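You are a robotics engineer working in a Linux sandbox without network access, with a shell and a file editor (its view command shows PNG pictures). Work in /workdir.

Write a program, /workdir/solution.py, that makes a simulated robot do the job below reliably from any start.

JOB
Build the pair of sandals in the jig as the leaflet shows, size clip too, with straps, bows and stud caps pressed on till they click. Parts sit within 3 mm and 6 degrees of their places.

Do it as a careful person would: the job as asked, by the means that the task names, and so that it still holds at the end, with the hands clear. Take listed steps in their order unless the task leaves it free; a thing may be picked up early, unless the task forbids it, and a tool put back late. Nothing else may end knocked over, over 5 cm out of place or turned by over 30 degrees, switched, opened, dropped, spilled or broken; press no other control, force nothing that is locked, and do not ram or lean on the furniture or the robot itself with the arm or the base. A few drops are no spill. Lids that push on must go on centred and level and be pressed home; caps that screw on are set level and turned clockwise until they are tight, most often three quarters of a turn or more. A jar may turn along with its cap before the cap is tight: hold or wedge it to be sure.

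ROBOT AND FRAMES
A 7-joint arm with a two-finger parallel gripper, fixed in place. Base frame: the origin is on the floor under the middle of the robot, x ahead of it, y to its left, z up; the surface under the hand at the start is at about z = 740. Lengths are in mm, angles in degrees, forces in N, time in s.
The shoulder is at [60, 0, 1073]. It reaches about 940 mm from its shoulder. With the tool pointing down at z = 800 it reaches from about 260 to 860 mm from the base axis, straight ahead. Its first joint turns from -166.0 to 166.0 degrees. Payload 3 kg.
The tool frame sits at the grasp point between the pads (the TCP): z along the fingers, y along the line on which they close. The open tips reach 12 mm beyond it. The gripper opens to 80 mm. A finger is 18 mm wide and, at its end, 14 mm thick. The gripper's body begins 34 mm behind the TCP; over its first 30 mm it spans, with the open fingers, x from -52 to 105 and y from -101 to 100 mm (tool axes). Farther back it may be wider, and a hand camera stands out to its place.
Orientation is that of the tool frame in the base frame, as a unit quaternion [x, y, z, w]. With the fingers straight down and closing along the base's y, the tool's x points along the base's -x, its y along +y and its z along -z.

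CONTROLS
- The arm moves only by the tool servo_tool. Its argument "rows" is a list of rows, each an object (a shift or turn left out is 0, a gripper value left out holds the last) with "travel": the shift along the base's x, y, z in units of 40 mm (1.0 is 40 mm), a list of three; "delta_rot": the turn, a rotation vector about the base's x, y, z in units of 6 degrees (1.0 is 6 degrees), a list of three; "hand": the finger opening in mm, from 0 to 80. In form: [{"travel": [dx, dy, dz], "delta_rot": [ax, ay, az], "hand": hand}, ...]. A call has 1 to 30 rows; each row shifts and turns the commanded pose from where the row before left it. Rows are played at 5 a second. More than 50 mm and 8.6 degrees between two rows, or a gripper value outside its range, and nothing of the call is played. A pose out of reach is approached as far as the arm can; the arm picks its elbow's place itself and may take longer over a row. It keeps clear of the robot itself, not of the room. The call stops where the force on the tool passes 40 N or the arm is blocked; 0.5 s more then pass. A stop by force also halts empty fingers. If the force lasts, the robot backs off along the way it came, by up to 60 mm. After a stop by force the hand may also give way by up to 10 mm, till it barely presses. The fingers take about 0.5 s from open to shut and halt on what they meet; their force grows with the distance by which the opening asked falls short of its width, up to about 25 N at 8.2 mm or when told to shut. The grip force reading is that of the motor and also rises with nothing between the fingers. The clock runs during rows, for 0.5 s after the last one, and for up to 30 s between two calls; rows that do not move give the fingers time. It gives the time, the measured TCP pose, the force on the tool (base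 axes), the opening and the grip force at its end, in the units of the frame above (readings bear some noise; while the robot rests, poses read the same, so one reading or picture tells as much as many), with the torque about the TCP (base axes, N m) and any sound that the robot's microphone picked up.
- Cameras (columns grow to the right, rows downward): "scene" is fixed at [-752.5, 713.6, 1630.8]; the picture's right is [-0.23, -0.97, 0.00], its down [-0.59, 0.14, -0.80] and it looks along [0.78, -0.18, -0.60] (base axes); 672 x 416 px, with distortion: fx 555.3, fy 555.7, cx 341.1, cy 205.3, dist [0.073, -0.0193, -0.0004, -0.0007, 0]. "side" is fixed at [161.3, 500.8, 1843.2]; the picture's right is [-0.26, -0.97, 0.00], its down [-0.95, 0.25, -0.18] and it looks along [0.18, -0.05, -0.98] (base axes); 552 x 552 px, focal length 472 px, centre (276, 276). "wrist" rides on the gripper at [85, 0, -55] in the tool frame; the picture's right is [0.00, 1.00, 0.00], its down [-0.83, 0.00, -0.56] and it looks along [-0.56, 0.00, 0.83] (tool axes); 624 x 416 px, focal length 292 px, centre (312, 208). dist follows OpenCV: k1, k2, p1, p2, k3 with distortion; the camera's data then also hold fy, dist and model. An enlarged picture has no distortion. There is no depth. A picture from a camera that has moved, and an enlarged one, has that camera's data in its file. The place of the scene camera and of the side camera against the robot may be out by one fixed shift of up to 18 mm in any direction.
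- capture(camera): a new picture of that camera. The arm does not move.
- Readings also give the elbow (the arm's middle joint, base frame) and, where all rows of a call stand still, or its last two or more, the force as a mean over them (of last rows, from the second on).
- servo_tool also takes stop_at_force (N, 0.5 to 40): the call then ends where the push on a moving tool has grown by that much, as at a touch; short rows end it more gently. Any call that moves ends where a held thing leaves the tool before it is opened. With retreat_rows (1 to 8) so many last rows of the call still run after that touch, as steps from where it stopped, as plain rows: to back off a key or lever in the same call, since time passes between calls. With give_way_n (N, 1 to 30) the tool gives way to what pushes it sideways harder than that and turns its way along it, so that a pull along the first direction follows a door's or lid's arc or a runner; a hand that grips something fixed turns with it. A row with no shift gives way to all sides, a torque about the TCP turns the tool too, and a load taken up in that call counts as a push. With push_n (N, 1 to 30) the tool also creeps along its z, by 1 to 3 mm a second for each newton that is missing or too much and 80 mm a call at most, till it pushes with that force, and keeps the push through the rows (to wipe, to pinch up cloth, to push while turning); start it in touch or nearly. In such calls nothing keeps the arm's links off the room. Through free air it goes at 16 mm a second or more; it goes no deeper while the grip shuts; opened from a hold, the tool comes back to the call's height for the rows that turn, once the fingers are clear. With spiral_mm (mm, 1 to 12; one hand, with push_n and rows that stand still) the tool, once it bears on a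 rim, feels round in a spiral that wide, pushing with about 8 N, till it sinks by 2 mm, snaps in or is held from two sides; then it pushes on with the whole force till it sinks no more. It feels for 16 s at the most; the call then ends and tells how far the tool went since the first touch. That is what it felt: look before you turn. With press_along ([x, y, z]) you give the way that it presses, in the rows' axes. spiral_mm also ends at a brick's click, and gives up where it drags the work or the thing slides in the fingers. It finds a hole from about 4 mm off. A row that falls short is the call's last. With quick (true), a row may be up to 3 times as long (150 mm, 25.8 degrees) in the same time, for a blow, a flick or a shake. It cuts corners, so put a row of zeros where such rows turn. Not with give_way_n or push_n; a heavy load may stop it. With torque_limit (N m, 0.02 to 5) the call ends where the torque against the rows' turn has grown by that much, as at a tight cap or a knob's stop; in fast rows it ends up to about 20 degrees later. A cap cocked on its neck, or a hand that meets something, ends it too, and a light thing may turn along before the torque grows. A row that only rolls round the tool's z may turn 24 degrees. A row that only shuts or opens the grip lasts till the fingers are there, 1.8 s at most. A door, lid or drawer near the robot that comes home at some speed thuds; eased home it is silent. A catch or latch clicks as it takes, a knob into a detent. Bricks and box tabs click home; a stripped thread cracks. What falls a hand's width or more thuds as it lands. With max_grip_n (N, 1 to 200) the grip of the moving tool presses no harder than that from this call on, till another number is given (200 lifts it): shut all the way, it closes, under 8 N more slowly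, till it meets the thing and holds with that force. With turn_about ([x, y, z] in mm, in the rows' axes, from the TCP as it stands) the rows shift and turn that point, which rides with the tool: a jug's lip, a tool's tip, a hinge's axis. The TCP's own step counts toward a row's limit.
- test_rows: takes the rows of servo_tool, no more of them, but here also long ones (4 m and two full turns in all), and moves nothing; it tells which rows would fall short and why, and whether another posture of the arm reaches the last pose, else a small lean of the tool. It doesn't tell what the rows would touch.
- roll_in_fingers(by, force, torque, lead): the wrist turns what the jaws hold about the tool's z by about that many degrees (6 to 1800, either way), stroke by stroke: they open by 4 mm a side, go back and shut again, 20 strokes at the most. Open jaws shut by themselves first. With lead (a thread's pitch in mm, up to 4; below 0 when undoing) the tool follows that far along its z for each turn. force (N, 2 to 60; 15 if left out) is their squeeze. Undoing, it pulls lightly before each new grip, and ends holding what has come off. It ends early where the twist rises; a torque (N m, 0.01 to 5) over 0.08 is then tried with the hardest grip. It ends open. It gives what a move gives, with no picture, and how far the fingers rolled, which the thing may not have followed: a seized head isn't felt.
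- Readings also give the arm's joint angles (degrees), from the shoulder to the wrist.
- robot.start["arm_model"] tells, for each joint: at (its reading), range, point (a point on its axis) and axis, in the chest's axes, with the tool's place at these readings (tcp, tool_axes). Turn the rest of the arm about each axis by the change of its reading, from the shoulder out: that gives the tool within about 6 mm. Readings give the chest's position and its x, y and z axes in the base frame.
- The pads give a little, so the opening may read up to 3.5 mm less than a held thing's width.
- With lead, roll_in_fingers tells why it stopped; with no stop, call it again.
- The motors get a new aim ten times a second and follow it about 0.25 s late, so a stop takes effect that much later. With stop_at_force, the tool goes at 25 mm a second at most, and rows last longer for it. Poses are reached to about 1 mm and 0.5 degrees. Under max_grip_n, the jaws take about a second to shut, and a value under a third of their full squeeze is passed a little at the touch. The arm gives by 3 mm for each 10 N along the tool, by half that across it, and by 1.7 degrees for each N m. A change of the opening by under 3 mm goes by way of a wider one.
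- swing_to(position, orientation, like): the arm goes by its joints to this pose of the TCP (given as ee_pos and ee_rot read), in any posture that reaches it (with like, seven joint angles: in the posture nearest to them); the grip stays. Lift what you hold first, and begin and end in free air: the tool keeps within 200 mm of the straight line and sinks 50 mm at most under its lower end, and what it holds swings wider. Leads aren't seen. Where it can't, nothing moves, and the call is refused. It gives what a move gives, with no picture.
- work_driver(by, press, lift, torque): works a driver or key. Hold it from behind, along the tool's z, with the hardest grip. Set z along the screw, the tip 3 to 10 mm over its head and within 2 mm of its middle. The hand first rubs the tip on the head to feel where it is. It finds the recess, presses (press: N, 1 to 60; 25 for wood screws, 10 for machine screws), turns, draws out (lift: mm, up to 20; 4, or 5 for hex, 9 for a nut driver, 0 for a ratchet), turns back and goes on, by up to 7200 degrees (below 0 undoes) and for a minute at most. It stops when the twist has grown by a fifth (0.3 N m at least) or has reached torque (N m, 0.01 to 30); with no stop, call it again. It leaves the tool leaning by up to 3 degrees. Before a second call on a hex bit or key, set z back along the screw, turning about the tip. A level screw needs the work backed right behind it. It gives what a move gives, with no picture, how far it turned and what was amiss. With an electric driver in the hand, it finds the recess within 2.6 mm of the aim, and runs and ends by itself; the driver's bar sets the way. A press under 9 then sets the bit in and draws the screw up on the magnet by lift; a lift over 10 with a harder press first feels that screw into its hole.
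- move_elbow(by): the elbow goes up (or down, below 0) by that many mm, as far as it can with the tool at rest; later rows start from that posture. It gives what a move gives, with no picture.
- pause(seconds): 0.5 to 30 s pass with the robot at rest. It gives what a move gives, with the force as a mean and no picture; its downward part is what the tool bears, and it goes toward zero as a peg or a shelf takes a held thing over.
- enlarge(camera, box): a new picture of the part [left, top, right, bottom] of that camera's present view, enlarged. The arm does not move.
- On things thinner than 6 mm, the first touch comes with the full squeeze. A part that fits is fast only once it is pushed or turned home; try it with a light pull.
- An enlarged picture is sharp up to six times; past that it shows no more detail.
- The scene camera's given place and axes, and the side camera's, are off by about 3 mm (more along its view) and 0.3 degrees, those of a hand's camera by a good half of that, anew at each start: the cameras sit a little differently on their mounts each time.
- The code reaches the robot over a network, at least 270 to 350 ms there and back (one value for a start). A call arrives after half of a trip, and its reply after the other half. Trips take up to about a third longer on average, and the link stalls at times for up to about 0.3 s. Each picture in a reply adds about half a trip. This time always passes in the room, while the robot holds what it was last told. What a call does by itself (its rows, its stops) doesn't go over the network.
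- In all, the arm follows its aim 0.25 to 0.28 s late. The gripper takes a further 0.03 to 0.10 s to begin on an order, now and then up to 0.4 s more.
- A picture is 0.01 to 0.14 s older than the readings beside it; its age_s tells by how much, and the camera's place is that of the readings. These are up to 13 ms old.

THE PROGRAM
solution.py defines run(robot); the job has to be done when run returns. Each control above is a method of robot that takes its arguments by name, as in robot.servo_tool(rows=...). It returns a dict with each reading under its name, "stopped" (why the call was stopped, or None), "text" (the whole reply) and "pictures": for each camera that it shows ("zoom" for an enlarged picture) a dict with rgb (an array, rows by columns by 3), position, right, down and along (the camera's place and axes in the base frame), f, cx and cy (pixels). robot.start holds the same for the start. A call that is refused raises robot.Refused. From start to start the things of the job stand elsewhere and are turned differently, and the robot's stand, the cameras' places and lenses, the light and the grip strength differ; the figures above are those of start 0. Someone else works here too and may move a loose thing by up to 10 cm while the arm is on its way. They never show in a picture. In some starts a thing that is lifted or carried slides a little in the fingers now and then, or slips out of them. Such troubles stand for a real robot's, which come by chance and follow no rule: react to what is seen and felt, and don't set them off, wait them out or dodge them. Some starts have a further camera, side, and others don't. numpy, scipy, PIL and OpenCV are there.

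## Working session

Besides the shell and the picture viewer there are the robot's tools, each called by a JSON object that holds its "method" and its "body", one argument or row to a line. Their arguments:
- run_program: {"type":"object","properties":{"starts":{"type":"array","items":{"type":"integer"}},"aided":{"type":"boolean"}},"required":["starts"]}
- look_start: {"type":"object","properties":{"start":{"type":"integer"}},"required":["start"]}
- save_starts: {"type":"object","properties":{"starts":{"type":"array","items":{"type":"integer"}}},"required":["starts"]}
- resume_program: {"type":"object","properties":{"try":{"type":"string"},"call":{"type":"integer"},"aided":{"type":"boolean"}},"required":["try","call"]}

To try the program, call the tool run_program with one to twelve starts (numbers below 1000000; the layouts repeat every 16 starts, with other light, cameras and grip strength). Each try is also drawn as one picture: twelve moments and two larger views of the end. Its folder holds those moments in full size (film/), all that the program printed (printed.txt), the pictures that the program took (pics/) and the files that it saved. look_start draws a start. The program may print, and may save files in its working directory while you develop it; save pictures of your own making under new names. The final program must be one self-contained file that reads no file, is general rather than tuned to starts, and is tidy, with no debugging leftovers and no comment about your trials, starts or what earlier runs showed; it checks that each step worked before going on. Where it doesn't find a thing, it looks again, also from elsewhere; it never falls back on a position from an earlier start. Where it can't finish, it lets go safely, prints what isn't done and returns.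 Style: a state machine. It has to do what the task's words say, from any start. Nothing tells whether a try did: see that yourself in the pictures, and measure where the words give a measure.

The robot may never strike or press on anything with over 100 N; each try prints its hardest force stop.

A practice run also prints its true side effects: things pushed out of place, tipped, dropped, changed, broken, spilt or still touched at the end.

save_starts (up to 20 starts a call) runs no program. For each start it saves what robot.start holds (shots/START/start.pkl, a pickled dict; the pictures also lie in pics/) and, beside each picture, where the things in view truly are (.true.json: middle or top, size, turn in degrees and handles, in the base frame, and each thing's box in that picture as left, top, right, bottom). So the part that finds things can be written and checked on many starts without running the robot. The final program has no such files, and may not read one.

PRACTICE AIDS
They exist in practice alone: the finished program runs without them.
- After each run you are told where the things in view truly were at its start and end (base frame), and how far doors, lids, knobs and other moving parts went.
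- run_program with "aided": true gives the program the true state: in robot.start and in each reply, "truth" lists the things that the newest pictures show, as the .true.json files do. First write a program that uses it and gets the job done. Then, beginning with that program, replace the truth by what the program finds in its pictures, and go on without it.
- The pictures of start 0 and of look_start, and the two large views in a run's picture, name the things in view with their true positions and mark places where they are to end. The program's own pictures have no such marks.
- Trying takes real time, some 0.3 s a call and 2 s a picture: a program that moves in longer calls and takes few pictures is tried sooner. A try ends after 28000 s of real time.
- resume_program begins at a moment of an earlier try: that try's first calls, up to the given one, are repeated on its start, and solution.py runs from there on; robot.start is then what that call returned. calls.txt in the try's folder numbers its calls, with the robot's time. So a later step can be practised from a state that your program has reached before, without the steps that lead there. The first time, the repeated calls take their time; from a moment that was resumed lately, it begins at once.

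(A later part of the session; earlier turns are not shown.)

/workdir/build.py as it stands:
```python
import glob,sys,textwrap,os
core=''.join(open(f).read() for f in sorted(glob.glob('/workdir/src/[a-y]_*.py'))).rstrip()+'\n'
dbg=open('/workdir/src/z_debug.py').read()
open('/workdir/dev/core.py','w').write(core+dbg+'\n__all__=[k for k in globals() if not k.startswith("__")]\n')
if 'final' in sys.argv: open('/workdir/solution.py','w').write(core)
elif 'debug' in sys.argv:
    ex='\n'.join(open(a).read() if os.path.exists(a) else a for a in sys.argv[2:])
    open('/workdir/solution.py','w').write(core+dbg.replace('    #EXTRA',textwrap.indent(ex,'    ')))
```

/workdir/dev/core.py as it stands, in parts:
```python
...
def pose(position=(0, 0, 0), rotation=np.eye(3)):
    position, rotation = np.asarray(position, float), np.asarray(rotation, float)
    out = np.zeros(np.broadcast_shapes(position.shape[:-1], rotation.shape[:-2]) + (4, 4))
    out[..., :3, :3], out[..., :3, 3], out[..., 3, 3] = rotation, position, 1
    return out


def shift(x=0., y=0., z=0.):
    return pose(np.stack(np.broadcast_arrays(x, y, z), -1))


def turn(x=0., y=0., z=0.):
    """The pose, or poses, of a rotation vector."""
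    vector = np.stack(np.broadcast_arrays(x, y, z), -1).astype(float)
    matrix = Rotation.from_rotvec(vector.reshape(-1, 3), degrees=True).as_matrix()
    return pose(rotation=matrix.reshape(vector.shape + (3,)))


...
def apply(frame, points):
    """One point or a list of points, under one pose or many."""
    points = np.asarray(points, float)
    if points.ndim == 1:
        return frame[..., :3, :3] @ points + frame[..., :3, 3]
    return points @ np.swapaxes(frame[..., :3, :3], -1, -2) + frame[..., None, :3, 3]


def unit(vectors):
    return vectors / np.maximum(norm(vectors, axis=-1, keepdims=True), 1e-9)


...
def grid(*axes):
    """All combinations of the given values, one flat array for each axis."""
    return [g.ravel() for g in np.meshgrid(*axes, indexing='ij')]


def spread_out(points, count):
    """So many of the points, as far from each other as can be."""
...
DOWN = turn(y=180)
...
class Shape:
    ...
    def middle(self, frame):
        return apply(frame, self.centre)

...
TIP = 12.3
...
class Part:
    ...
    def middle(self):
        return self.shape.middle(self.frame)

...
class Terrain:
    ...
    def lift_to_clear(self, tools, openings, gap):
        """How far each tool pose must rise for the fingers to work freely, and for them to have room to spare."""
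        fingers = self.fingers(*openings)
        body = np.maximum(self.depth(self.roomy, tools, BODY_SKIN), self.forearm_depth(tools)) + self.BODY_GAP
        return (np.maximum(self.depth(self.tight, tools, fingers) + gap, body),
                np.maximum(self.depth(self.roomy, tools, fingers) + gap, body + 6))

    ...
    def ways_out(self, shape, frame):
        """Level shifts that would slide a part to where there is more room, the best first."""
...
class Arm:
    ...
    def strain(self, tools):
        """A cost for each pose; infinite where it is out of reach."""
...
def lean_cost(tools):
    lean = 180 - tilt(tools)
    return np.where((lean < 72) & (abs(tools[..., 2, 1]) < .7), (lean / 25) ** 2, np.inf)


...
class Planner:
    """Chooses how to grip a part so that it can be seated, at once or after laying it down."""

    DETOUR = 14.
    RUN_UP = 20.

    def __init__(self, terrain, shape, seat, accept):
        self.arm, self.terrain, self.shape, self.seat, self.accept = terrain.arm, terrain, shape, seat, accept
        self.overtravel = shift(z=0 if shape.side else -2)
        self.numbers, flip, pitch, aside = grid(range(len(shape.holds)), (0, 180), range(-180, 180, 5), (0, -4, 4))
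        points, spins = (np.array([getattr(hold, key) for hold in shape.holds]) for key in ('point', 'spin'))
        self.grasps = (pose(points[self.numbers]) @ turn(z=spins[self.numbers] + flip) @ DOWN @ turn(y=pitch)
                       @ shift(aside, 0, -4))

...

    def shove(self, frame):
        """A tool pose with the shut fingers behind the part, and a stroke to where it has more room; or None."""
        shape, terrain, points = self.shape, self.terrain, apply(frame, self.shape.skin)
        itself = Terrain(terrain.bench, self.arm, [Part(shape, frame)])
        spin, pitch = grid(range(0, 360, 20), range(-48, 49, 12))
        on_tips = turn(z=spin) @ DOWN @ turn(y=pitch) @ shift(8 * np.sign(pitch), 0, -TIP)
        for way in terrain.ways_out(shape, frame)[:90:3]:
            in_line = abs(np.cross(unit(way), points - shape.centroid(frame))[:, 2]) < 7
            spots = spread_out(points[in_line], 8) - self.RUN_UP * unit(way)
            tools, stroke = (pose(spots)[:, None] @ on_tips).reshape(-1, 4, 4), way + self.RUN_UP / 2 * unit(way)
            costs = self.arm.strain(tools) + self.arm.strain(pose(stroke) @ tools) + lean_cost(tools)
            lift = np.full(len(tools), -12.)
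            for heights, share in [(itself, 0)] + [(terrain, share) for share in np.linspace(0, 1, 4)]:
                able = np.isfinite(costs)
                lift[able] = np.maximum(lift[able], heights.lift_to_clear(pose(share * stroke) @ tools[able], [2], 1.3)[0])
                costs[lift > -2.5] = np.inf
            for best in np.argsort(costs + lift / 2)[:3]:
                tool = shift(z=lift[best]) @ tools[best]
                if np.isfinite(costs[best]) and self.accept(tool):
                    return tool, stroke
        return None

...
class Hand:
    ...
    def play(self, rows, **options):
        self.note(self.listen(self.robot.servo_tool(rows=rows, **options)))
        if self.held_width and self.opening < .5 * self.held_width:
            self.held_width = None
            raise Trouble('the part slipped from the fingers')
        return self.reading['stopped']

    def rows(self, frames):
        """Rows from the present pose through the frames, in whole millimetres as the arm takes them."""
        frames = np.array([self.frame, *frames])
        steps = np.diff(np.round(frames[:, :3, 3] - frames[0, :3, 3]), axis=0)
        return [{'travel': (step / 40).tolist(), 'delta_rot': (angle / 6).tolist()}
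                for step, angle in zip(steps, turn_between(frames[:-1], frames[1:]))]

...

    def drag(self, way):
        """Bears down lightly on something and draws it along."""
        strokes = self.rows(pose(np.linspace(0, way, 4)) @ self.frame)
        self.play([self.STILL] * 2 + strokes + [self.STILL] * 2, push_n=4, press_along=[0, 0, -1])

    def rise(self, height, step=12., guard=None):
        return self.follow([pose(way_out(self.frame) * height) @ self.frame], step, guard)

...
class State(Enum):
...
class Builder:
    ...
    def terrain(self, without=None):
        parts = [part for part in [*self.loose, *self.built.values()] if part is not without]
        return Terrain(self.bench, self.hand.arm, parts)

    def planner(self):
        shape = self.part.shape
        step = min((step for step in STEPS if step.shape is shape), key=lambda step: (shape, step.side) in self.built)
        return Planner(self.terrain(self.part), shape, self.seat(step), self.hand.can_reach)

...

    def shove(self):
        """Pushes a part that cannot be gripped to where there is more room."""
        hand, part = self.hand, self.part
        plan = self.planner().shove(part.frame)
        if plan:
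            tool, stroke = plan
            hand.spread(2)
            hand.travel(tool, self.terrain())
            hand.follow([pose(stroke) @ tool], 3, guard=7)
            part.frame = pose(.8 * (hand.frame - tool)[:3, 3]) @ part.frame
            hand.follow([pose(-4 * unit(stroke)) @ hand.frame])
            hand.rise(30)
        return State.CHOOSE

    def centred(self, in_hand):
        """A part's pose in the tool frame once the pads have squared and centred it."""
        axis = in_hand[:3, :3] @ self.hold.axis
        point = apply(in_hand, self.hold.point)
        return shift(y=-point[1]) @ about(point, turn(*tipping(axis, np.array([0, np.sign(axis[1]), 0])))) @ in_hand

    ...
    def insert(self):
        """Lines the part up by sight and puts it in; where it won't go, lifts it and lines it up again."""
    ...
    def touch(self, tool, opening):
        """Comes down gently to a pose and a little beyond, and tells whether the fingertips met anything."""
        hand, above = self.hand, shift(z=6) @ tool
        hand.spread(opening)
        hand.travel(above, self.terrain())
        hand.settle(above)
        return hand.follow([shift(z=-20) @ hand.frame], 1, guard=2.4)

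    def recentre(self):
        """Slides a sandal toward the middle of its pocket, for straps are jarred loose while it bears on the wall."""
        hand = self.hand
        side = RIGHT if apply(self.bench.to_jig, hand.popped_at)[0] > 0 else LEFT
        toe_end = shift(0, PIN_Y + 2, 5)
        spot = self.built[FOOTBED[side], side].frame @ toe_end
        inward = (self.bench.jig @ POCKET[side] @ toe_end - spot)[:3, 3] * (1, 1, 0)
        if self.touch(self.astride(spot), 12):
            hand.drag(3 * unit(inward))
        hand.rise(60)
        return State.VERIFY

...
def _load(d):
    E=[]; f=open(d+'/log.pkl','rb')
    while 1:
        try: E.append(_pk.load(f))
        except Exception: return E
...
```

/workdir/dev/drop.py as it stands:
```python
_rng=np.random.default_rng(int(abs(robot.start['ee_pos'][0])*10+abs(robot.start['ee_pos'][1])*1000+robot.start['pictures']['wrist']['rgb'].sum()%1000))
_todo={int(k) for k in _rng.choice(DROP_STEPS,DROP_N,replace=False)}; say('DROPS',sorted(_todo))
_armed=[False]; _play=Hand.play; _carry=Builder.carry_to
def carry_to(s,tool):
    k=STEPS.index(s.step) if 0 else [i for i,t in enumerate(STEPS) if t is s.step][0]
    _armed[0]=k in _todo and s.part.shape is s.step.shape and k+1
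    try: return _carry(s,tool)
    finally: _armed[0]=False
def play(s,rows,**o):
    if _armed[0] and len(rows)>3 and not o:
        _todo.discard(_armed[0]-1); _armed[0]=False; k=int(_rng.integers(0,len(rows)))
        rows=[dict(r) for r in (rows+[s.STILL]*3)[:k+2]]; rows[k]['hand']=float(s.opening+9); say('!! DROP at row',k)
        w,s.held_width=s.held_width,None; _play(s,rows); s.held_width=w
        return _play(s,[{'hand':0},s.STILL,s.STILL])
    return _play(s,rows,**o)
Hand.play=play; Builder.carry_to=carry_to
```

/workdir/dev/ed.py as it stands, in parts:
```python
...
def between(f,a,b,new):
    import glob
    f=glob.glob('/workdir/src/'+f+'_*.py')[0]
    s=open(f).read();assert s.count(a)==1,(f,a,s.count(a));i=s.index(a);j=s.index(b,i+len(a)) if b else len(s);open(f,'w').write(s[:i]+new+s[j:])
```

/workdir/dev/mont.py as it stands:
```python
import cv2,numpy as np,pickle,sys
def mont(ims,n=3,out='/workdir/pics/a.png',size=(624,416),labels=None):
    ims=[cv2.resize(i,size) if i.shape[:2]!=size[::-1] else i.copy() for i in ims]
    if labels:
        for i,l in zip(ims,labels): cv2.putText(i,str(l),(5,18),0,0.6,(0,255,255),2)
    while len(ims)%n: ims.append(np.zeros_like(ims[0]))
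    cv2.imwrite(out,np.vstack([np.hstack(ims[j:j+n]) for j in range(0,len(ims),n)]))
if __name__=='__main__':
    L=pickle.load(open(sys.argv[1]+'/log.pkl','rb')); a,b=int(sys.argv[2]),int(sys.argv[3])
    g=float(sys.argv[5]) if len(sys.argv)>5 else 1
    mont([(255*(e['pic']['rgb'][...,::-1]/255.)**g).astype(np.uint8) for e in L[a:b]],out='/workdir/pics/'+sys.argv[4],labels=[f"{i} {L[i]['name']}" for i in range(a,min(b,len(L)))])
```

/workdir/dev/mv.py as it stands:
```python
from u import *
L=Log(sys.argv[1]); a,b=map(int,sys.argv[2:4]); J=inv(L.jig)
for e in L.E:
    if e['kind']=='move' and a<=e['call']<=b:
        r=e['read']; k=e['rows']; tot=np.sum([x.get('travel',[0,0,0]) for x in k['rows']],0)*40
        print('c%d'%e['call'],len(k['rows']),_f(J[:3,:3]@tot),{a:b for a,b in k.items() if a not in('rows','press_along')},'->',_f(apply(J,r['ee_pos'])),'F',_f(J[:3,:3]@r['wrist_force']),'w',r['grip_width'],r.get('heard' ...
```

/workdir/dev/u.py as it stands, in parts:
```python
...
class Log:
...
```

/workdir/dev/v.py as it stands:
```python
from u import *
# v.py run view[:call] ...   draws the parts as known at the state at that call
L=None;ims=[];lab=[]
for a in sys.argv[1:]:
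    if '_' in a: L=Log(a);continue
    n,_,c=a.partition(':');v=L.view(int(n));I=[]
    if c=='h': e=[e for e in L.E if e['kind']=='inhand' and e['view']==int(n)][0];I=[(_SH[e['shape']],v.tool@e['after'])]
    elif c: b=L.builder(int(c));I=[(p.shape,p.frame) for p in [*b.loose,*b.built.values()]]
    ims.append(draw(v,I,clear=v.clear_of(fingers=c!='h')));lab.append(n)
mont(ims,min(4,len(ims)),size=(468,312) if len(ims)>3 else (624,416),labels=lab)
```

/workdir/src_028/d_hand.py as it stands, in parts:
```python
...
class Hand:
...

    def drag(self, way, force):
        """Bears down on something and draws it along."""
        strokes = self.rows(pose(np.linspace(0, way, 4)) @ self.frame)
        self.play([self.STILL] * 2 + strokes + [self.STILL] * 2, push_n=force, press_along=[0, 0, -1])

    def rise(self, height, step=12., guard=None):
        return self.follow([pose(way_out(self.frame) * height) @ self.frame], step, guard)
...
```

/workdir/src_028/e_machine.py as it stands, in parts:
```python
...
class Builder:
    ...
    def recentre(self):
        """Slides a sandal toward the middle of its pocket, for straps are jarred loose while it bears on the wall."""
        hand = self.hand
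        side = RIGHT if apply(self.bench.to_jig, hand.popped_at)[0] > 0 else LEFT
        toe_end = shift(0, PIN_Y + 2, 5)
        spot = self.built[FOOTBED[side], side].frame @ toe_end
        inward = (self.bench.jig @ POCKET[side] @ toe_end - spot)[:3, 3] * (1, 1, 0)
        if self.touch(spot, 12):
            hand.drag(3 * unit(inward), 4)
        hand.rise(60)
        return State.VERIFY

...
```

```bash
cd /workdir && cat > /tmp/e10.py <<'EOF'
import sys; sys.path.insert(0,'dev'); from ed import *
between('c','    def shove(self, frame):',None,'''    def shove(self, frame):
        """A tool pose that has the shut fingertips on top of the part, and a way to slide it; or None."""
        shape, points = self.shape, apply(frame, self.shape.skin)
        spots = spread_out(points * (1, 1, 0), 30)
        spots[:, 2] = np.where(norm((points - spots[:, None])[..., :2], axis=-1) < 8, points[:, 2], 0).max(1)
        spot, spin, pitch = grid(range(len(spots)), range(0, 360, 20), range(-48, 49, 12))
        tools = pose(spots[spot]) @ turn(z=spin) @ DOWN @ turn(y=pitch) @ shift(8 * np.sign(pitch), 0, -TIP)
        off_centre = norm((spots - shape.middle(frame))[spot, :2], axis=1) / shape.radius
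        costs = self.arm.strain(tools) + lean_cost(tools) + 8 * off_centre
        for way in self.terrain.ways_out(shape, frame)[:40:3]:
            able = np.isfinite(costs + self.arm.strain(pose(way) @ tools))
            for share in (0, .5, 1):
                able[able] = self.terrain.lift_to_clear(pose(share * way) @ tools[able], [2], 1)[0] < 0
            for tool in tools[able][np.argsort(costs[able])[:3]]:
                if self.accept(tool):
                    return tool, way
        return None
''')
sub('c','    DETOUR = 14.\n    RUN_UP = 20.\n','    DETOUR = 14.\n')
between('d','    def drag(self, way):','    def rise','''    def drag(self, way, force):
        """Bears down on something and draws it along."""
        strokes = self.rows(pose(np.linspace(0, way, 4 + int(norm(way) / 4))) @ self.frame)
        self.play([self.STILL] * 2 + strokes + [self.STILL] * 2, push_n=force, press_along=[0, 0, -1], stop_at_force=12)

''')
between('e','    def shove(self):','    def centred','''    def shove(self):
        """Slides a part that cannot be gripped to where there is more room."""
        plan = self.planner().shove(self.part.frame)
        if plan:
            tool, way = plan
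            if self.touch(tool, 2):
                self.hand.drag(way, 3)
                self.part.frame = pose((self.hand.frame - tool)[:3, 3] * (1, 1, 0)) @ self.part.frame
            self.hand.rise(30)
        return State.CHOOSE

''')
sub('e','hand.drag(3 * unit(inward))','hand.drag(3 * unit(inward), 4)')
EOF
python3 /tmp/e10.py && python3 build.py && cd dev && cat t_plan.py && python3 mv.py 030_start53 46 120 | grep push_n | cut -c1-200; python3 - <<'EOF'
from u import *
L=Log('030_start53')
for e in L.E:
    if e['kind']=='move' and e['read']['stopped'] and 'as was asked' not in e['read']['stopped']: print(e['call'],e['read']['stopped'],{k:v for k,v in e['rows'].items() if k!='rows'})
EOF
```

```text
from u import *
import multiprocessing as mp
cv2.setNumThreads(1)
def load(d):
    B,P,start=pickle.load(open(f'/tmp/sv_{d}.pkl','rb'));b=Builder.__new__(Builder);b.bench=bench=Bench(B['jig']);bench.__dict__.update(B);b.built={};b.hand=type("H",(),dict(arm=Arm(start)))
    b.loose=[Part(_SH[k],T) for k,T in P]
    for p in b.loose:
        if p.shape.radius<25:
            t=min(start['truth'],key=lambda t:norm(t['centre']-p.middle));m=p.middle
            if p.shape is not BOW: p.shape=CLIP if 'clip' in t['name'] and norm(t['centre']-m)<8 else CAP
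            p.frame=shift(*m[:2],bench.table)@turn(z=t['yaw'])
    return b
def go(d):
    b=load(d);o=[]
    for st in STEPS:
        c=[p for p in b.loose if p.shape is st.shape]
        if not c: o.append('missing');continue
        p=c[0];t=time.time();P=Planner(b.terrain(p),st.shape,b.seat(st),lambda T:True);g,dr=P.choose(p.frame,True)
        if not g or not dr or g.cost>10: o.append(f"{_nm(st.shape)}({_f(apply(b.bench.to_jig,p.middle)[:2],0)}) "+(f"c{g.cost:.0f} w{g.hold.width:.0f} l{norm(tipping(-UP,g.tool[:3,2])):.0f}{'' if dr else ' VIA'}" if g else 'NONE')+(' %.0fs'%(time.time()-t) if time.time()-t>2 else ''))
        b.loose.remove(p);b.built[st.shape,st.side]=Part(st.shape,b.seat(st))
    print(d,' | '.join(o),flush=True)
if __name__=='__main__':
    mp.Pool(2).map(go,sys.argv[1:] or [f[8:-4] for f in sorted(glob.glob('/tmp/sv_*.pkl'))],1)Traceback (most recent call last):
  File "/workdir/dev/mv.py", line 2, in <module>
    L=Log(sys.argv[1]); a,b=map(int,sys.argv[2:4]); J=inv(L.jig)
  File "/workdir/dev/u.py", line 25, in __init__
    s.states=[e for e in s.E if e['kind']=='state'];s.eye=Eye();s.eye.mount=s.states[-1]['mount'];s.eye.table_colour=s.states[-1]['colour']
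                                                                            ~~~~~~~~^^^^
IndexError: list index out of range
Traceback (most recent call last):
  File "<stdin>", line 2, in <module>
  File "/workdir/dev/u.py", line 25, in __init__
    s.states=[e for e in s.E if e['kind']=='state'];s.eye=Eye();s.eye.mount=s.states[-1]['mount'];s.eye.table_colour=s.states[-1]['colour']
                                                                            ~~~~~~~~^^^^
IndexError: list index out of range
```

```bash
cd /workdir/dev && python3 - <<'EOF'
from u import *
for e in _load('/workdir/runs/030_start53'):
    if e['kind']=='move' and e['read']['stopped'] and ('push_n' in e['rows'] or 'as was asked' not in e['read']['stopped']): print(e['call'],e['read']['stopped'],{k:v for k,v in e['rows'].items() if k!='rows'})
EOF
rm -f /tmp/sv_*; python3 t_sv.py 028_start48 028_start49 028_start50 028_start51 028_start52 028_start53 029_start54 020_start39 020_start24 020_start25 020_start26 020_start27 020_start28 020_start29 023_start46 023_start47 | grep -v "s 17 extra stud([^ ]*) [LR]*$"; python3 t_plan.py
```

```text
76 stopped in row 8: the force on the tool changed by as much as was asked; the commanded pose now lies on the row's line, as far along as the tool got {'push_n': 2, 'press_along': [0, 0, -1], 'stop_at_force': 12}
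94 stopped in row 13: the force on the tool passed its limit at 40 N (the readings are from after the stop); the commanded pose is now the measured one {'push_n': 4, 'press_along': [0, 0, -1], 'stop_at_force': 12}
020_start24 heel(-113,162) c17 w3 l16 VIA
020_start25 heel(245,211) c1 w48 l1 VIA | heel(-421,66) c12 w3 l14 VIA | bow(-22,-159) c14 w12 l10
020_start26 bow(39,-143) c13 w12 l0 | bow(85,145) c14 w12 l5
020_start27 heel(312,135) c9 w3 l11 VIA | bow(74,-155) c13 w12 l5
020_start28 heel(73,137) c14 w48 l19 | size(62,-167) c3 w12 l10 VIA
020_start29 heel(-72,-106) c13 w3 l3 VIA | size(0,172) c14 w11 l25
023_start46 bow(128,104) c12 w34 l0 VIA | stud(-123,15) c12 w14 l15 | size(66,112) c8 w12 l0 VIA
020_start39 heel(387,175) c1 w48 l16 VIA | bow(-87,-182) c14 w12 l10 | size(-13,149) c4 w12 l0 VIA
023_start47 heel(-268,142) c19 w48 l4 | heel(141,37) c9 w3 l11 VIA | bow(-29,-168) c13 w12 l5
028_start48 heel(338,236) c12 w3 l11 VIA
028_start49 toe (267,175) c11 w16 l25 | heel(102,107) c16 w48 l10 | bow(-27,-149) c14 w12 l5 | size(-23,134) c4 w12 l15 VIA
028_start50 toe (257,161) c14 w54 l35 VIA | heel(167,170) c7 w48 l26 VIA | bow(49,-183) c12 w12 l5 | size(-16,188) c25 w16 l20 VIA
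028_start52 heel(-291,151) c23 w3 l24 VIA
028_start51 heel(141,149) c9 w3 l14 VIA | heel(-213,85) c30 w48 l1
028_start53 toe (309,216) c15 w54 l35 | heel(91,149) c11 w48 l9 | heel(-392,178) c22 w3 l26 VIA
029_start54 toe (342,156) c18 w16 l35 | heel(-105,144) c13 w3 l19 VIA | bow(260,166) c24 w34 l30 VIA
```

```bash
cd /workdir && python3 build.py debug "DROP_STEPS=range(17); DROP_N=5" dev/drop.py; rm -rf src_031; cp -r src src_031; df -h /workdir | tail -1
```

```text
/dev/vda        252G  8.1G   74G  10% /
```

{"method": "run_program", "body": {
  "starts": [48,49,51,52,53,55],
  "aided": true
}}

```text
start 48: the program ran to its end; ended at 2022 s after 916 calls; force stops 0; side effects: none; picture: runs/031_start48/film.png
truly, at the start (base frame, mm): rubber outsole middle [377.0, 278.0, 772.0], turned -51.0 degrees; cork midsole middle [43.0, 601.0, 766.0], turned -44.0 degrees; pink footbed middle [490.0, 138.0, 762.0], turned -51.0 degrees; rubber outsole middle [107.0, 539.0, 772.0], turned -44.0 degrees; cork midsole middle [434.0, 208.0, 766.0], turned -51.0 degrees; pink footbed middle [-23.0, 664.0, 762.0], turned -44.0 degrees; size clip middle [171.0, 356.0, 747.0], turned 12.0 degrees; heel strap middle [341.0, 639.0, 748.0], turned 24.0 degrees; instep strap middle [165.0, 698.0, 774.0], turned -45.0 degrees; toe strap middle [281.0, 817.0, 762.0], turned -109.0 degrees; pink bow middle [-26.0, 514.0, 745.0], turned -176.0 degrees; gold stud cap middle [-103.0, 587.0, 746.0], turned -131.0 degrees; heel strap middle [703.0, 394.0, 748.0], turned -115.0 degrees; instep strap middle [525.0, 337.0, 774.0], turned -45.0 degrees; toe strap middle [533.0, 435.0, 762.0], turned -71.0 degrees; pink bow middle [460.0, 513.0, 745.0],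 turned -60.0 degrees
truly, at the end (base frame, mm): rubber outsole middle [263.0, 500.0, 764.0], turned -45.0 degrees; cork midsole middle [263.0, 500.0, 765.0], turned -45.0 degrees; pink footbed middle [263.0, 500.0, 773.0], turned -45.0 degrees; rubber outsole middle [331.0, 432.0, 764.0], turned -45.0 degrees; cork midsole middle [331.0, 432.0, 765.0], turned -45.0 degrees; pink footbed middle [331.0, 431.0, 773.0], turned -45.0 degrees; size clip middle [171.0, 356.0, 747.0], turned 12.0 degrees; heel strap middle [341.0, 639.0, 748.0], turned 24.0 degrees; instep strap middle [165.0, 698.0, 774.0], turned -45.0 degrees; toe strap middle [418.0, 575.0, 760.0], turned 60.0 degrees; pink bow middle [-26.0, 514.0, 745.0], turned -176.0 degrees; gold stud cap middle [-103.0, 587.0, 746.0], turned -131.0 degrees; heel strap middle [703.0, 394.0, 748.0], turned -115.0 degrees; instep strap middle [525.0, 337.0, 774.0], turned -45.0 degrees; toe strap middle [288.0, 525.0, 784.0], turned -45.0 degrees; pink bow middle [460.0, 513.0, 745.0], turned -60.0 degrees
Not done: right toe strap, left instep strap, right instep strap, left heel strap, right heel strap, left bow, right bow, left stud cap, right stud cap, left size clip

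start 49: the program ran to its end; ended at 1724 s after 957 calls; force stops 0; side effects: none; picture: runs/031_start49/film.png
truly, at the start (base frame, mm): rubber outsole middle [630.0, 85.0, 772.0], turned -41.0 degrees; cork midsole middle [339.0, 379.0, 766.0], turned -39.0 degrees; pink footbed middle [766.0, -33.0, 762.0], turned -41.0 degrees; rubber outsole middle [409.0, 323.0, 772.0], turned -39.0 degrees; cork midsole middle [698.0, 27.0, 766.0], turned -41.0 degrees; pink footbed middle [269.0, 435.0, 762.0], turned -39.0 degrees; size clip middle [658.0, 365.0, 747.0], turned -45.0 degrees; heel strap middle [527.0, 507.0, 748.0], turned -78.0 degrees; instep strap middle [448.0, 486.0, 774.0], turned -45.0 degrees; toe strap middle [611.0, 460.0, 762.0], turned 146.0 degrees; pink bow middle [455.0, 168.0, 745.0], turned -120.0 degrees; gold stud cap middle [262.0, 305.0, 746.0], turned -100.0 degrees; heel strap middle [728.0, 258.0, 750.0], turned -172.0 degrees; instep strap middle [808.0, 125.0, 774.0], turned -45.0 degrees; toe strap middle [893.0, 190.0, 762.0], turned 23.0 degrees; pink bow middle [663.0, -90.0, 745.0], turned 107.0 degrees
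truly, at the end (base frame, mm): rubber outsole middle [547.0, 289.0, 764.0], turned -45.0 degrees; cork midsole middle [547.0, 289.0, 765.0], turned -45.0 degrees; pink footbed middle [547.0, 289.0, 773.0], turned -45.0 degrees; rubber outsole middle [614.0, 220.0, 764.0], turned -45.0 degrees; cork midsole middle [614.0, 220.0, 765.0], turned -45.0 degrees; pink footbed middle [614.0, 220.0, 773.0], turned -45.0 degrees; size clip middle [658.0, 365.0, 747.0], turned -45.0 degrees; heel strap middle [601.0, 429.0, 748.0], turned -85.0 degrees; instep strap middle [546.0, 288.0, 790.0], turned -45.0 degrees; toe strap middle [572.0, 314.0, 784.0], turned 135.0 degrees; pink bow middle [455.0, 168.0, 745.0], turned -120.0 degrees; gold stud cap middle [262.0, 305.0, 746.0], turned -100.0 degrees; heel strap middle [508.0, 250.0, 788.0], turned -45.0 degrees; instep strap middle [613.0, 218.0, 790.0], turned -45.0 degrees; toe strap middle [639.0, 244.0, 784.0], turned 136.0 degrees; pink bow middle [663.0, -90.0, 745.0], turned 107.0 degrees
Not done: right heel strap, left bow, right bow, left stud cap, right stud cap, left size clip

start 51: the program ran to its end; ended at 2539 s after 1161 calls; force stops 0; side effects: none; picture: runs/031_start51/film.png
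truly, at the start (base frame, mm): rubber outsole middle [538.0, 320.0, 772.0], turned -44.0 degrees; cork midsole middle [182.0, 594.0, 766.0], turned -43.0 degrees; pink footbed middle [668.0, 195.0, 762.0], turned -44.0 degrees; rubber outsole middle [248.0, 534.0, 772.0], turned -43.0 degrees; cork midsole middle [603.0, 258.0, 766.0], turned -44.0 degrees; pink footbed middle [116.0, 655.0, 762.0], turned -43.0 degrees; size clip middle [476.0, 238.0, 747.0], turned 115.0 degrees; heel strap middle [383.0, 713.0, 748.0], turned 134.0 degrees; instep strap middle [298.0, 726.0, 774.0], turned -46.0 degrees; toe strap middle [499.0, 699.0, 762.0], turned 155.0 degrees; pink bow middle [411.0, 322.0, 745.0], turned -37.0 degrees; gold stud cap middle [309.0, 402.0, 746.0], turned -149.0 degrees; heel strap middle [679.0, 507.0, 748.0], turned -117.0 degrees; instep strap middle [721.0, 370.0, 774.0], turned -44.0 degrees; toe strap middle [744.0, 438.0, 762.0], turned -10.0 degrees; pink bow middle [349.0, 356.0, 745.0], turned 113.0 degrees
truly, at the end (base frame, mm): rubber outsole middle [440.0, 537.0, 764.0], turned -45.0 degrees; cork midsole middle [440.0, 538.0, 765.0], turned -45.0 degrees; pink footbed middle [440.0, 538.0, 773.0], turned -45.0 degrees; rubber outsole middle [507.0, 467.0, 764.0], turned -45.0 degrees; cork midsole middle [507.0, 467.0, 765.0], turned -45.0 degrees; pink footbed middle [507.0, 467.0, 773.0], turned -45.0 degrees; size clip middle [476.0, 238.0, 747.0], turned 115.0 degrees; heel strap middle [383.0, 713.0, 748.0], turned 134.0 degrees; instep strap middle [517.0, 179.0, 763.0], turned -160.0 degrees; toe strap middle [465.0, 562.0, 784.0], turned 135.0 degrees; pink bow middle [411.0, 322.0, 745.0], turned -37.0 degrees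; gold stud cap middle [309.0, 402.0, 746.0], turned -149.0 degrees; heel strap middle [679.0, 507.0, 748.0], turned -117.0 degrees; instep strap middle [438.0, 536.0, 790.0], turned -45.0 degrees; toe strap middle [532.0, 492.0, 784.0], turned -44.0 degrees; pink bow middle [349.0, 356.0, 745.0], turned 113.0 degrees
Not done: right instep strap, left heel strap, right heel strap, left bow, right bow, left stud cap, right stud cap, left size clip

start 52: the program ran to its end; ended at 1450 s after 793 calls; force stops 0; side effects: sandal toe r on the floor; picture: runs/031_start52/film.png
truly, at the start (base frame, mm): rubber outsole middle [528.0, 330.0, 772.0], turned -44.0 degrees; cork midsole middle [218.0, 628.0, 766.0], turned -47.0 degrees; pink footbed middle [657.0, 205.0, 762.0], turned -44.0 degrees; rubber outsole middle [279.0, 563.0, 772.0], turned -47.0 degrees; cork midsole middle [592.0, 268.0, 766.0], turned -44.0 degrees; pink footbed middle [156.0, 694.0, 762.0], turned -47.0 degrees; size clip middle [417.0, 249.0, 747.0], turned -127.0 degrees; heel strap middle [375.0, 814.0, 748.0], turned 44.0 degrees; instep strap middle [340.0, 714.0, 774.0], turned -48.0 degrees; toe strap middle [337.0, 415.0, 762.0], turned -56.0 degrees; pink bow middle [571.0, 609.0, 745.0], turned -67.0 degrees; gold stud cap middle [159.0, 515.0, 746.0], turned 118.0 degrees; heel strap middle [701.0, 461.0, 748.0], turned -44.0 degrees; instep strap middle [710.0, 361.0, 774.0], turned -44.0 degrees; toe strap middle [504.0, 179.0, 762.0], turned -133.0 degrees; pink bow middle [416.0, 358.0, 745.0], turned -85.0 degrees
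truly, at the end (base frame, mm): rubber outsole middle [440.0, 536.0, 764.0], turned -45.0 degrees; cork midsole middle [440.0, 535.0, 765.0], turned -45.0 degrees; pink footbed middle [439.0, 536.0, 773.0], turned -45.0 degrees; rubber outsole middle [508.0, 469.0, 764.0], turned -45.0 degrees; cork midsole middle [508.0, 470.0, 765.0], turned -45.0 degrees; pink footbed middle [508.0, 470.0, 773.0], turned -45.0 degrees; size clip middle [417.0, 249.0, 747.0], turned -127.0 degrees; heel strap middle [375.0, 814.0, 748.0], turned 44.0 degrees; instep strap middle [340.0, 714.0, 774.0], turned -48.0 degrees; toe strap middle [464.0, 560.0, 784.0], turned -45.0 degrees; pink bow middle [571.0, 609.0, 745.0], turned -67.0 degrees; gold stud cap middle [159.0, 515.0, 746.0], turned 118.0 degrees; heel strap middle [701.0, 461.0, 748.0], turned -44.0 degrees; instep strap middle [710.0, 361.0, 774.0], turned -44.0 degrees; toe strap middle [523.0, 745.0, 8.0], turned -57.0 degrees; pink bow middle [416.0, 358.0, 745.0], turned -85.0 degrees
Not done: right toe strap, left instep strap, right instep strap, left heel strap, right heel strap, left bow, right bow, left stud cap, right stud cap, left size clip

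start 53: the program ran to its end; ended at 2551 s after 1116 calls; force stops 0; side effects: none; picture: runs/031_start53/film.png
truly, at the start (base frame, mm): rubber outsole middle [581.0, 204.0, 772.0], turned -45.0 degrees; cork midsole middle [285.0, 519.0, 766.0], turned -43.0 degrees; pink footbed middle [708.0, 76.0, 762.0], turned -45.0 degrees; rubber outsole middle [351.0, 458.0, 772.0], turned -43.0 degrees; cork midsole middle [644.0, 140.0, 766.0], turned -45.0 degrees; pink footbed middle [219.0, 580.0, 762.0], turned -43.0 degrees; size clip middle [584.0, 484.0, 747.0], turned -130.0 degrees; heel strap middle [358.0, 799.0, 748.0], turned -116.0 degrees; instep strap middle [377.0, 627.0, 774.0], turned -45.0 degrees; toe strap middle [591.0, 554.0, 762.0], turned 163.0 degrees; pink bow middle [471.0, 620.0, 745.0], turned -79.0 degrees; gold stud cap middle [564.0, 54.0, 746.0], turned 2.0 degrees; heel strap middle [679.0, 437.0, 748.0], turned -46.0 degrees; instep strap middle [721.0, 272.0, 774.0], turned -45.0 degrees; toe strap middle [879.0, 329.0, 762.0], turned -72.0 degrees; pink bow middle [360.0, 229.0, 745.0], turned -96.0 degrees
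truly, at the end (base frame, mm): rubber outsole middle [476.0, 430.0, 764.0], turned -45.0 degrees; cork midsole middle [476.0, 429.0, 765.0], turned -45.0 degrees; pink footbed middle [475.0, 430.0, 773.0], turned -45.0 degrees; rubber outsole middle [542.0, 361.0, 764.0], turned -45.0 degrees; cork midsole middle [542.0, 361.0, 765.0], turned -45.0 degrees; pink footbed middle [542.0, 361.0, 773.0], turned -45.0 degrees; size clip middle [584.0, 484.0, 747.0], turned -130.0 degrees; heel strap middle [436.0, 390.0, 788.0], turned -45.0 degrees; instep strap middle [474.0, 428.0, 790.0], turned -45.0 degrees; toe strap middle [500.0, 454.0, 784.0], turned 135.0 degrees; pink bow middle [471.0, 620.0, 745.0], turned -79.0 degrees; gold stud cap middle [564.0, 54.0, 746.0], turned 2.0 degrees; heel strap middle [92.0, 541.0, 762.0], turned -180.0 degrees; instep strap middle [541.0, 360.0, 790.0], turned -45.0 degrees; toe strap middle [567.0, 386.0, 784.0], turned 135.0 degrees; pink bow middle [360.0, 229.0, 745.0], turned -96.0 degrees
Not done: right heel strap, left bow, right bow, left stud cap, right stud cap, left size clip

start 55: the program ran to its end; ended at 1838 s after 1053 calls; force stops 0; side effects: none; picture: runs/031_start55/film.png
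truly, at the start (base frame, mm): rubber outsole middle [505.0, 224.0, 772.0], turned -46.0 degrees; cork midsole middle [182.0, 532.0, 766.0], turned -49.0 degrees; pink footbed middle [629.0, 94.0, 762.0], turned -46.0 degrees; rubber outsole middle [241.0, 465.0, 772.0], turned -49.0 degrees; cork midsole middle [567.0, 159.0, 766.0], turned -46.0 degrees; pink footbed middle [123.0, 600.0, 762.0], turned -49.0 degrees; size clip middle [535.0, 511.0, 747.0], turned 95.0 degrees; heel strap middle [303.0, 750.0, 748.0], turned 49.0 degrees; instep strap middle [318.0, 614.0, 774.0], turned -42.0 degrees; toe strap middle [396.0, 739.0, 762.0], turned 63.0 degrees; pink bow middle [330.0, 287.0, 745.0], turned -64.0 degrees; gold stud cap middle [69.0, 471.0, 746.0], turned 121.0 degrees; heel strap middle [836.0, 247.0, 748.0], turned 114.0 degrees; instep strap middle [671.0, 279.0, 774.0], turned -49.0 degrees; toe strap middle [793.0, 315.0, 762.0], turned 122.0 degrees; pink bow middle [248.0, 329.0, 745.0], turned -159.0 degrees
truly, at the end (base frame, mm): rubber outsole middle [405.0, 429.0, 764.0], turned -45.0 degrees; cork midsole middle [405.0, 429.0, 765.0], turned -45.0 degrees; pink footbed middle [405.0, 429.0, 773.0], turned -45.0 degrees; rubber outsole middle [472.0, 363.0, 764.0], turned -45.0 degrees; cork midsole middle [472.0, 363.0, 765.0], turned -45.0 degrees; pink footbed middle [472.0, 363.0, 773.0], turned -45.0 degrees; size clip middle [350.0, 377.0, 810.0], turned 134.0 degrees; heel strap middle [365.0, 391.0, 788.0], turned -46.0 degrees; instep strap middle [403.0, 428.0, 790.0], turned -46.0 degrees; toe strap middle [430.0, 454.0, 784.0], turned 134.0 degrees; pink bow middle [430.0, 454.0, 808.0], turned -46.0 degrees; gold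 stud cap middle [403.0, 428.0, 821.0], turned 160.0 degrees; heel strap middle [433.0, 324.0, 788.0], turned -45.0 degrees; instep strap middle [471.0, 361.0, 790.0], turned -45.0 degrees; toe strap middle [497.0, 388.0, 784.0], turned 135.0 degrees; pink bow middle [497.0, 388.0, 808.0], turned -44.0 degrees
Both sandals are built.
```

```bash
cd /workdir; cat > dev/l.sh <<'EOF'
#!/bin/bash
# l.sh run n : log after the last drop
f=/workdir/runs/$1/out.txt; k=$(grep -n "DROP at\|slipped" $f | tail -1 | cut -d: -f1); echo "== $1 drops $(grep -c slipped $f)"
tail -n +$k $f | grep -v "\] \(PICK\|CARRY\|INSERT\|RECOVER\)$" | sed 's/ LOCATE .* | / LOC /' | head -${2:-24} | cut -c1-${W:-120}
EOF
chmod +x dev/l.sh; for r in 48 49 51 53; do dev/l.sh 031_start$r 26; done
```

```text
== 031_start48 drops 3
!! carry: the part slipped from the fingers
[c426 v124] SURVEY
  heel(338,236,7)t49 heel(-91,153,7)t49 inst(-257,70,34) inst(253,70,34) toe (-205,126,20)t152 bow(-262,-195,7) bow(83,1
[c447 v134] LOC toe strap try 2 647s
  -> toe  -200,116.9,39.5/117.9,-0.1,152  toe :0.85 inst:0.24 heel:0.08 
  grip cost 6 hold 3 pad 0,4 lean 2 strain 0 VIA 38s
[c465 v138] LAY_DOWN
  v138 in hand 0.55/0.71 moved -0.1,0.1,-1.2/0.5,0.1,0.9 w 15.8 
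[c475 v140] LOC toe strap try 3 745s
  -> toe  178.4,140.8,40.2/85.4,0,152  toe :0.71 inst:0.25 heel:0.05 
  grip cost 6 hold 2 pad 0,4 lean 2 strain 0 VIA 43s
[c493 v144] LAY_DOWN
[c503 v146] LOC toe strap try 4 846s
  -> toe  178.6,139.2,40.2/84.5,0.1,152.1  toe :0.78 inst:0.25 heel:0.09 
  grip cost 6 hold 3 pad 0,4 lean 2 strain 0 VIA 55s
[c522 v150] LAY_DOWN
[c532 v152] LOC toe strap try 5 965s
  -> toe  10.9,150.7,39.8/105.2,-0.1,152.1  toe :0.78 inst:0.17 heel:0.08 
  grip cost 6 hold 2 pad 0,4 lean 3 strain 0 VIA 47s
[c551 v156] LAY_DOWN
[c561 v158] LOC toe strap try 6 1073s
  -> toe  178.6,139.1,40.4/85.4,0,152  toe :0.73 inst:0.22 heel:0.04 
  grip cost 6 hold 2 pad 0,4 lean 2 strain 0 VIA 56s
[c581 v162] LAY_DOWN
[c591 v164] LOC toe strap try 7 1198s
  -> toe  11.4,152,40.2/104.6,-0.1,152.1  toe :0.75 inst:0.24 heel:0.06 
== 031_start49 drops 5
!! carry: the part slipped from the fingers
[c696 v191] SURVEY
  heel(374,-199,7)t49 heel(-146,144,22)t81 bow(-27,-150,5) bow(303,-185,6) size(-22,134,7) stud(-123,-203,6) stud(-259,-
[c717 v201] LOC heel strap try 2 1165s
  -> heel -122.9,161.7,19.1/6.6,3.1,-81.5  toe :0.20 inst:0.48 heel:0.89 
  grip None  0s
!! There is no way to grip the heel strap as it lies.
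[c723 v204] LOC heel strap try 3 1184s
  -> heel 345.6,-206.2,2.7/104.8,49,0  toe :0.14 inst:0.33 heel:0.79 
  grip cost 3 hold 0 pad 0,4 lean 24 strain 1  1s
  press True 5-0 aim 0.4,0.4,18.2/0.2,-0.1,-0.3 end -0.2,-0.1,0.1/0,0.1,-0.3
[c749 v210] VERIFY
  seen footL 0.78 0.1,1.5,0.1/0.1,-0.1,0 | heel 0.79 0,0.1,0.3/0,0,0
[c754 v212] LOC heel strap try 0 1259s
  -> heel -123,161.9,19/6.6,3.1,-81.6  toe :0.21 inst:0.50 heel:0.87 
  grip None  0s
!! There is no way to grip the heel strap as it lies.
[c760 v215] SHOVE
!! shove ('-144,151,60', '27,-7,0')
[c769 v215] LOC heel strap try 1 1288s
  -> heel -120.4,166.7,19.1/13.1,3.1,-81.5  toe :0.15 inst:0.58 heel:0.89 
[c776 v218] LOC heel strap try 2 1300s
  -> heel -120.3,166.6,19.1/13.2,3.1,-81.5  toe :0.22 inst:0.19 heel:0.88 
  grip None  0s
!! There is no way to grip the heel strap as it lies.
[c782 v221] SHOVE
== 031_start51 drops 4
!! carry: the part slipped from the fingers
[c468 v141] SURVEY
  heel(141,149,7)t49 heel(-213,85,7)t49 inst(268,82,34) inst(-99,21,37) bow(15,-192,6) bow(83,-171,6) stud(188,-186,9)t9
[c489 v151] LOC instep strap try 2 689s
!! The instep strap is not where it was seen.
  -> inst -98.8,21.2,8.7/179,0.1,0  toe :0.26 inst:0.42 heel:0.10 TRUTH d=-1.1,0.9,0.8 yaw -45.0 tilt 80
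[c495 v154] SURVEY
  heel(141,149,7)t49 heel(-213,85,7)t49 inst(268,82,34) inst(49,-63,32)t88 bow(15,-192,6) bow(83,-171,6) stud(188,-186,9
[c515 v164] LOC instep strap try 4 747s
!! The instep strap is not where it was seen.
  -> inst 48.5,-34.4,31.2/1.9,87.8,-1  toe :0.11 inst:0.14 heel:0.08 TRUTH d=-46.3,164.6,5.6 yaw -45.0 tilt 80
[c521 v167] SURVEY
  heel(141,149,7)t49 heel(-213,85,7)t49 inst(268,82,34) inst(-98,21,37) bow(15,-192,6) bow(83,-171,6) stud(188,-186,9)t9
[c541 v177] LOC instep strap try 6 808s
  -> inst -100.2,21.1,8.9/179.6,0.2,0  toe :0.25 inst:0.46 heel:0.10 TRUTH d=0,-0.1,0.6 yaw -45.0 tilt 80
  grip cost 4 hold 1 pad 0,4 lean 0 strain 1  2s
  v181 in hand 0.61/0.69 moved -0.1,0.1,0/-0.1,0,0.1 w 13.0 TRUTH d=-0.4,-0.1,0.5 yaw -51.0 tilt 80
  v182 in hand 0.56/0.70 moved -2.3,-0.1,0/-0.1,0,0.1 w 13.0 TRUTH d=1.4,-1.5,0.1 yaw -47.0 tilt 80
    c570 spiral [-1.9, 0.8, -1.5] F 3.9,-4,6.7 w 13.0
  press False 2-0 aim 0.1,-1,18.3/0,0,0.4 end 3.3,0.7,7.6/-0.4,0.2,1.1
  v183 in hand 0.42/0.67 moved -1.7,0,-0.5/-0.2,0,0.1 w 13.0 TRUTH d=2.2,-2.2,0 yaw -47.0 tilt 83
    c579 spiral [2.8, 2.3, -0.3] F -2.8,1.2,6.3 w 12.9
  press False 2-0 aim -0.6,0.2,17.9/0.1,-0.2,-0.1 end -2,-4.1,7.9/0.1,-0.2,0
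  v184 in hand 0.43/0.67 moved 0.4,0,-0.4/-0.1,0,0 w 12.9 TRUTH d=1.3,-2.1,0 yaw -50.0 tilt 84
    c588 spiral [2.2, 2.3, -0.5] F -3,0,4.7 w 12.9
  press False 2-0 aim -0.1,-1.6,18.3/-0.1,0.2,-0.1 end -1.7,-3.4,7.6/0.1,0.2,-0.1
== 031_start53 drops 2
!! carry: the part slipped from the fingers
[c523 v139] SURVEY
  heel(-392,178,7)t49 heel(-48,-153,25)t180 bow(12,-223,7) bow(-186,132,6) size(-9,115,6) stud(23,-172,5)t90 stud(281,-2
[c544 v149] LOC heel strap try 2 825s
  -> heel -49.5,-168.2,51.2/174.1,0.1,180  toe :0.14 inst:0.21 heel:0.86 
  grip cost 6 hold 0 pad -3,8 lean 35 strain 0 VIA 2s
[c562 v153] LAY_DOWN
[c572 v155] LOC heel strap try 3 890s
  -> heel -364.4,187.7,1.6/-71,49,-0.2  toe :0.15 inst:0.38 heel:0.76 
  grip cost 22 hold 3 pad 0,4 lean 26 strain 5 VIA 4s
[c596 v159] LAY_DOWN
  v159 in hand 0.56/0.88 moved 2.2,-0.2,-1.3/-0.1,0.1,0.4 w 2.9 
[c610 v161] LOC heel strap try 4 965s
  -> heel -293.5,-171.5,3.1/-35.1,49.1,-0.1  toe :0.17 inst:0.30 heel:0.80 
  grip cost 6 hold 0 pad 0,4 lean 29 strain 2  1s
    c639 spiral [-2.2, 1.5, -13.7] it sank and bears again, or is held fr F -0.5,-0.4,0.7 w 47.8
  press True 5-0 aim 0,-0.1,18.1/0,0,0 end -1.4,-0.4,-0.1/-0.1,-0.2,0.1
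[c641 v167] VERIFY
  seen footL 0.82 0.2,-0.4,0/0.1,0,0 | heel 0.83 0.2,0,0.2/-0.2,0.2,-0.1
[c647 v169] LOC heel strap try 0 1061s
  -> heel 379.5,-189.3,7.8/-124.4,-89.9,130.4  toe :0.33 inst:0.18 heel:0.89 
[c653 v172] LOC heel strap try 1 1075s
  -> heel 379.5,-189.2,7.6/-165.5,-90,89.4  toe :0.24 inst:0.09 heel:0.85 
  grip cost 1 hold 0 pad 0,6 lean 5 strain 0 VIA 53s
!! The heel strap has moved.
[c667 v176] LOC heel strap try 2 1148s
```

```bash
cd /workdir && W=100 dev/l.sh 031_start53 60 | tail -n +27 | grep -v LAY_DOWN | head -24; cd dev; python3 v.py 031_start53 172:667 175:667 176:690 031_start51 151:495 152:495 031_start48 134:465 031_start49 201:723 202:723; grep -B6 -A3 "DROP at" ../runs/031_start52/out.txt | tail -10 | cut -c1-150
```

```text
[c667 v176] LOC heel strap try 2 1148s
!! The heel strap is not where it was seen.
  -> heel 379.5,-189.2,7.6/-165.5,-90,89.4  toe :0.10 inst:0.08 heel:0.11 TRUTH d=-72,53.4,-0.6 yaw 
[c674 v179] SURVEY
  heel(266,-208,23)t90 bow(12,-223,7) bow(-186,132,6) size(-9,115,6) stud(23,-172,5)t90 stud(281,-20
[c694 v189] LOC heel strap try 4 1201s
  -> heel 290.7,-201.5,7.7/103.7,-89.9,-3.1  toe :0.11 inst:0.33 heel:0.81 
  grip cost 1 hold 0 pad 0,6 lean 10 strain 0 VIA 55s
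[c723 v195] LOC heel strap try 5 1375s
  -> heel -415.3,-174.7,7.1/179,-89.7,-45.8  toe :0.33 inst:0.33 heel:0.85 
  grip cost 1 hold 0 pad 0,6 lean 5 strain 0 VIA 42s
[c753 v201] LOC heel strap try 6 1513s
  -> heel -415.1,-173,7.3/179.1,-89.8,-45.7  toe :0.26 inst:0.26 heel:0.81 
  grip cost 1 hold 0 pad 0,6 lean 5 strain 0 VIA 46s
[c784 v207] LOC heel strap try 7 1655s
  -> heel -415.1,-173.8,7.3/-164,-89.8,-28.7  toe :0.30 inst:0.36 heel:0.85 
  grip cost 0 hold 0 pad 0,6 lean 5 strain 0 VIA 53s
[c813 v213] LOC heel strap try 8 1811s
  -> heel -416.2,-174,7.3/154.7,-89.8,-70  toe :0.22 inst:0.31 heel:0.81 
  grip cost 1 hold 0 pad 0,6 lean 5 strain 0 VIA 47s
[c842 v219] LOC heel strap try 9 1956s
  -> heel -416.9,-173.2,7.3/141.3,-89.8,-83.6  toe :0.26 inst:0.32 heel:0.82 
  grip cost 1 hold 0 pad 0,6 lean 5 strain 0 VIA 47s
[c873 v225] LOC heel strap try 10 2102s
  seen footL 0.88 -0.1,-0.7,-0.2/0,0,-0.1 | toe  0.69 0.4,-0.1,0/-0.3,-0.2,-0.4
[c534 v163] LOCATE right toe strap | toe strap try 0 668s
  -> toe  250.6,-207,0.5/92,-0.2,0  toe :0.80 inst:0.22 heel:0.10 
[c540 v166] PICK
  grip cost 2 hold 0 pad 0,6 lean 5 strain 1  1s
[c551 v167] CARRY
!! DROP at row 10
    c555 {'heard': 'thud, thud'} F -0.3,0.1,0.8 w 0.1
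!! carry: the part slipped from the fingers
[c555 v168] RECOVER
```

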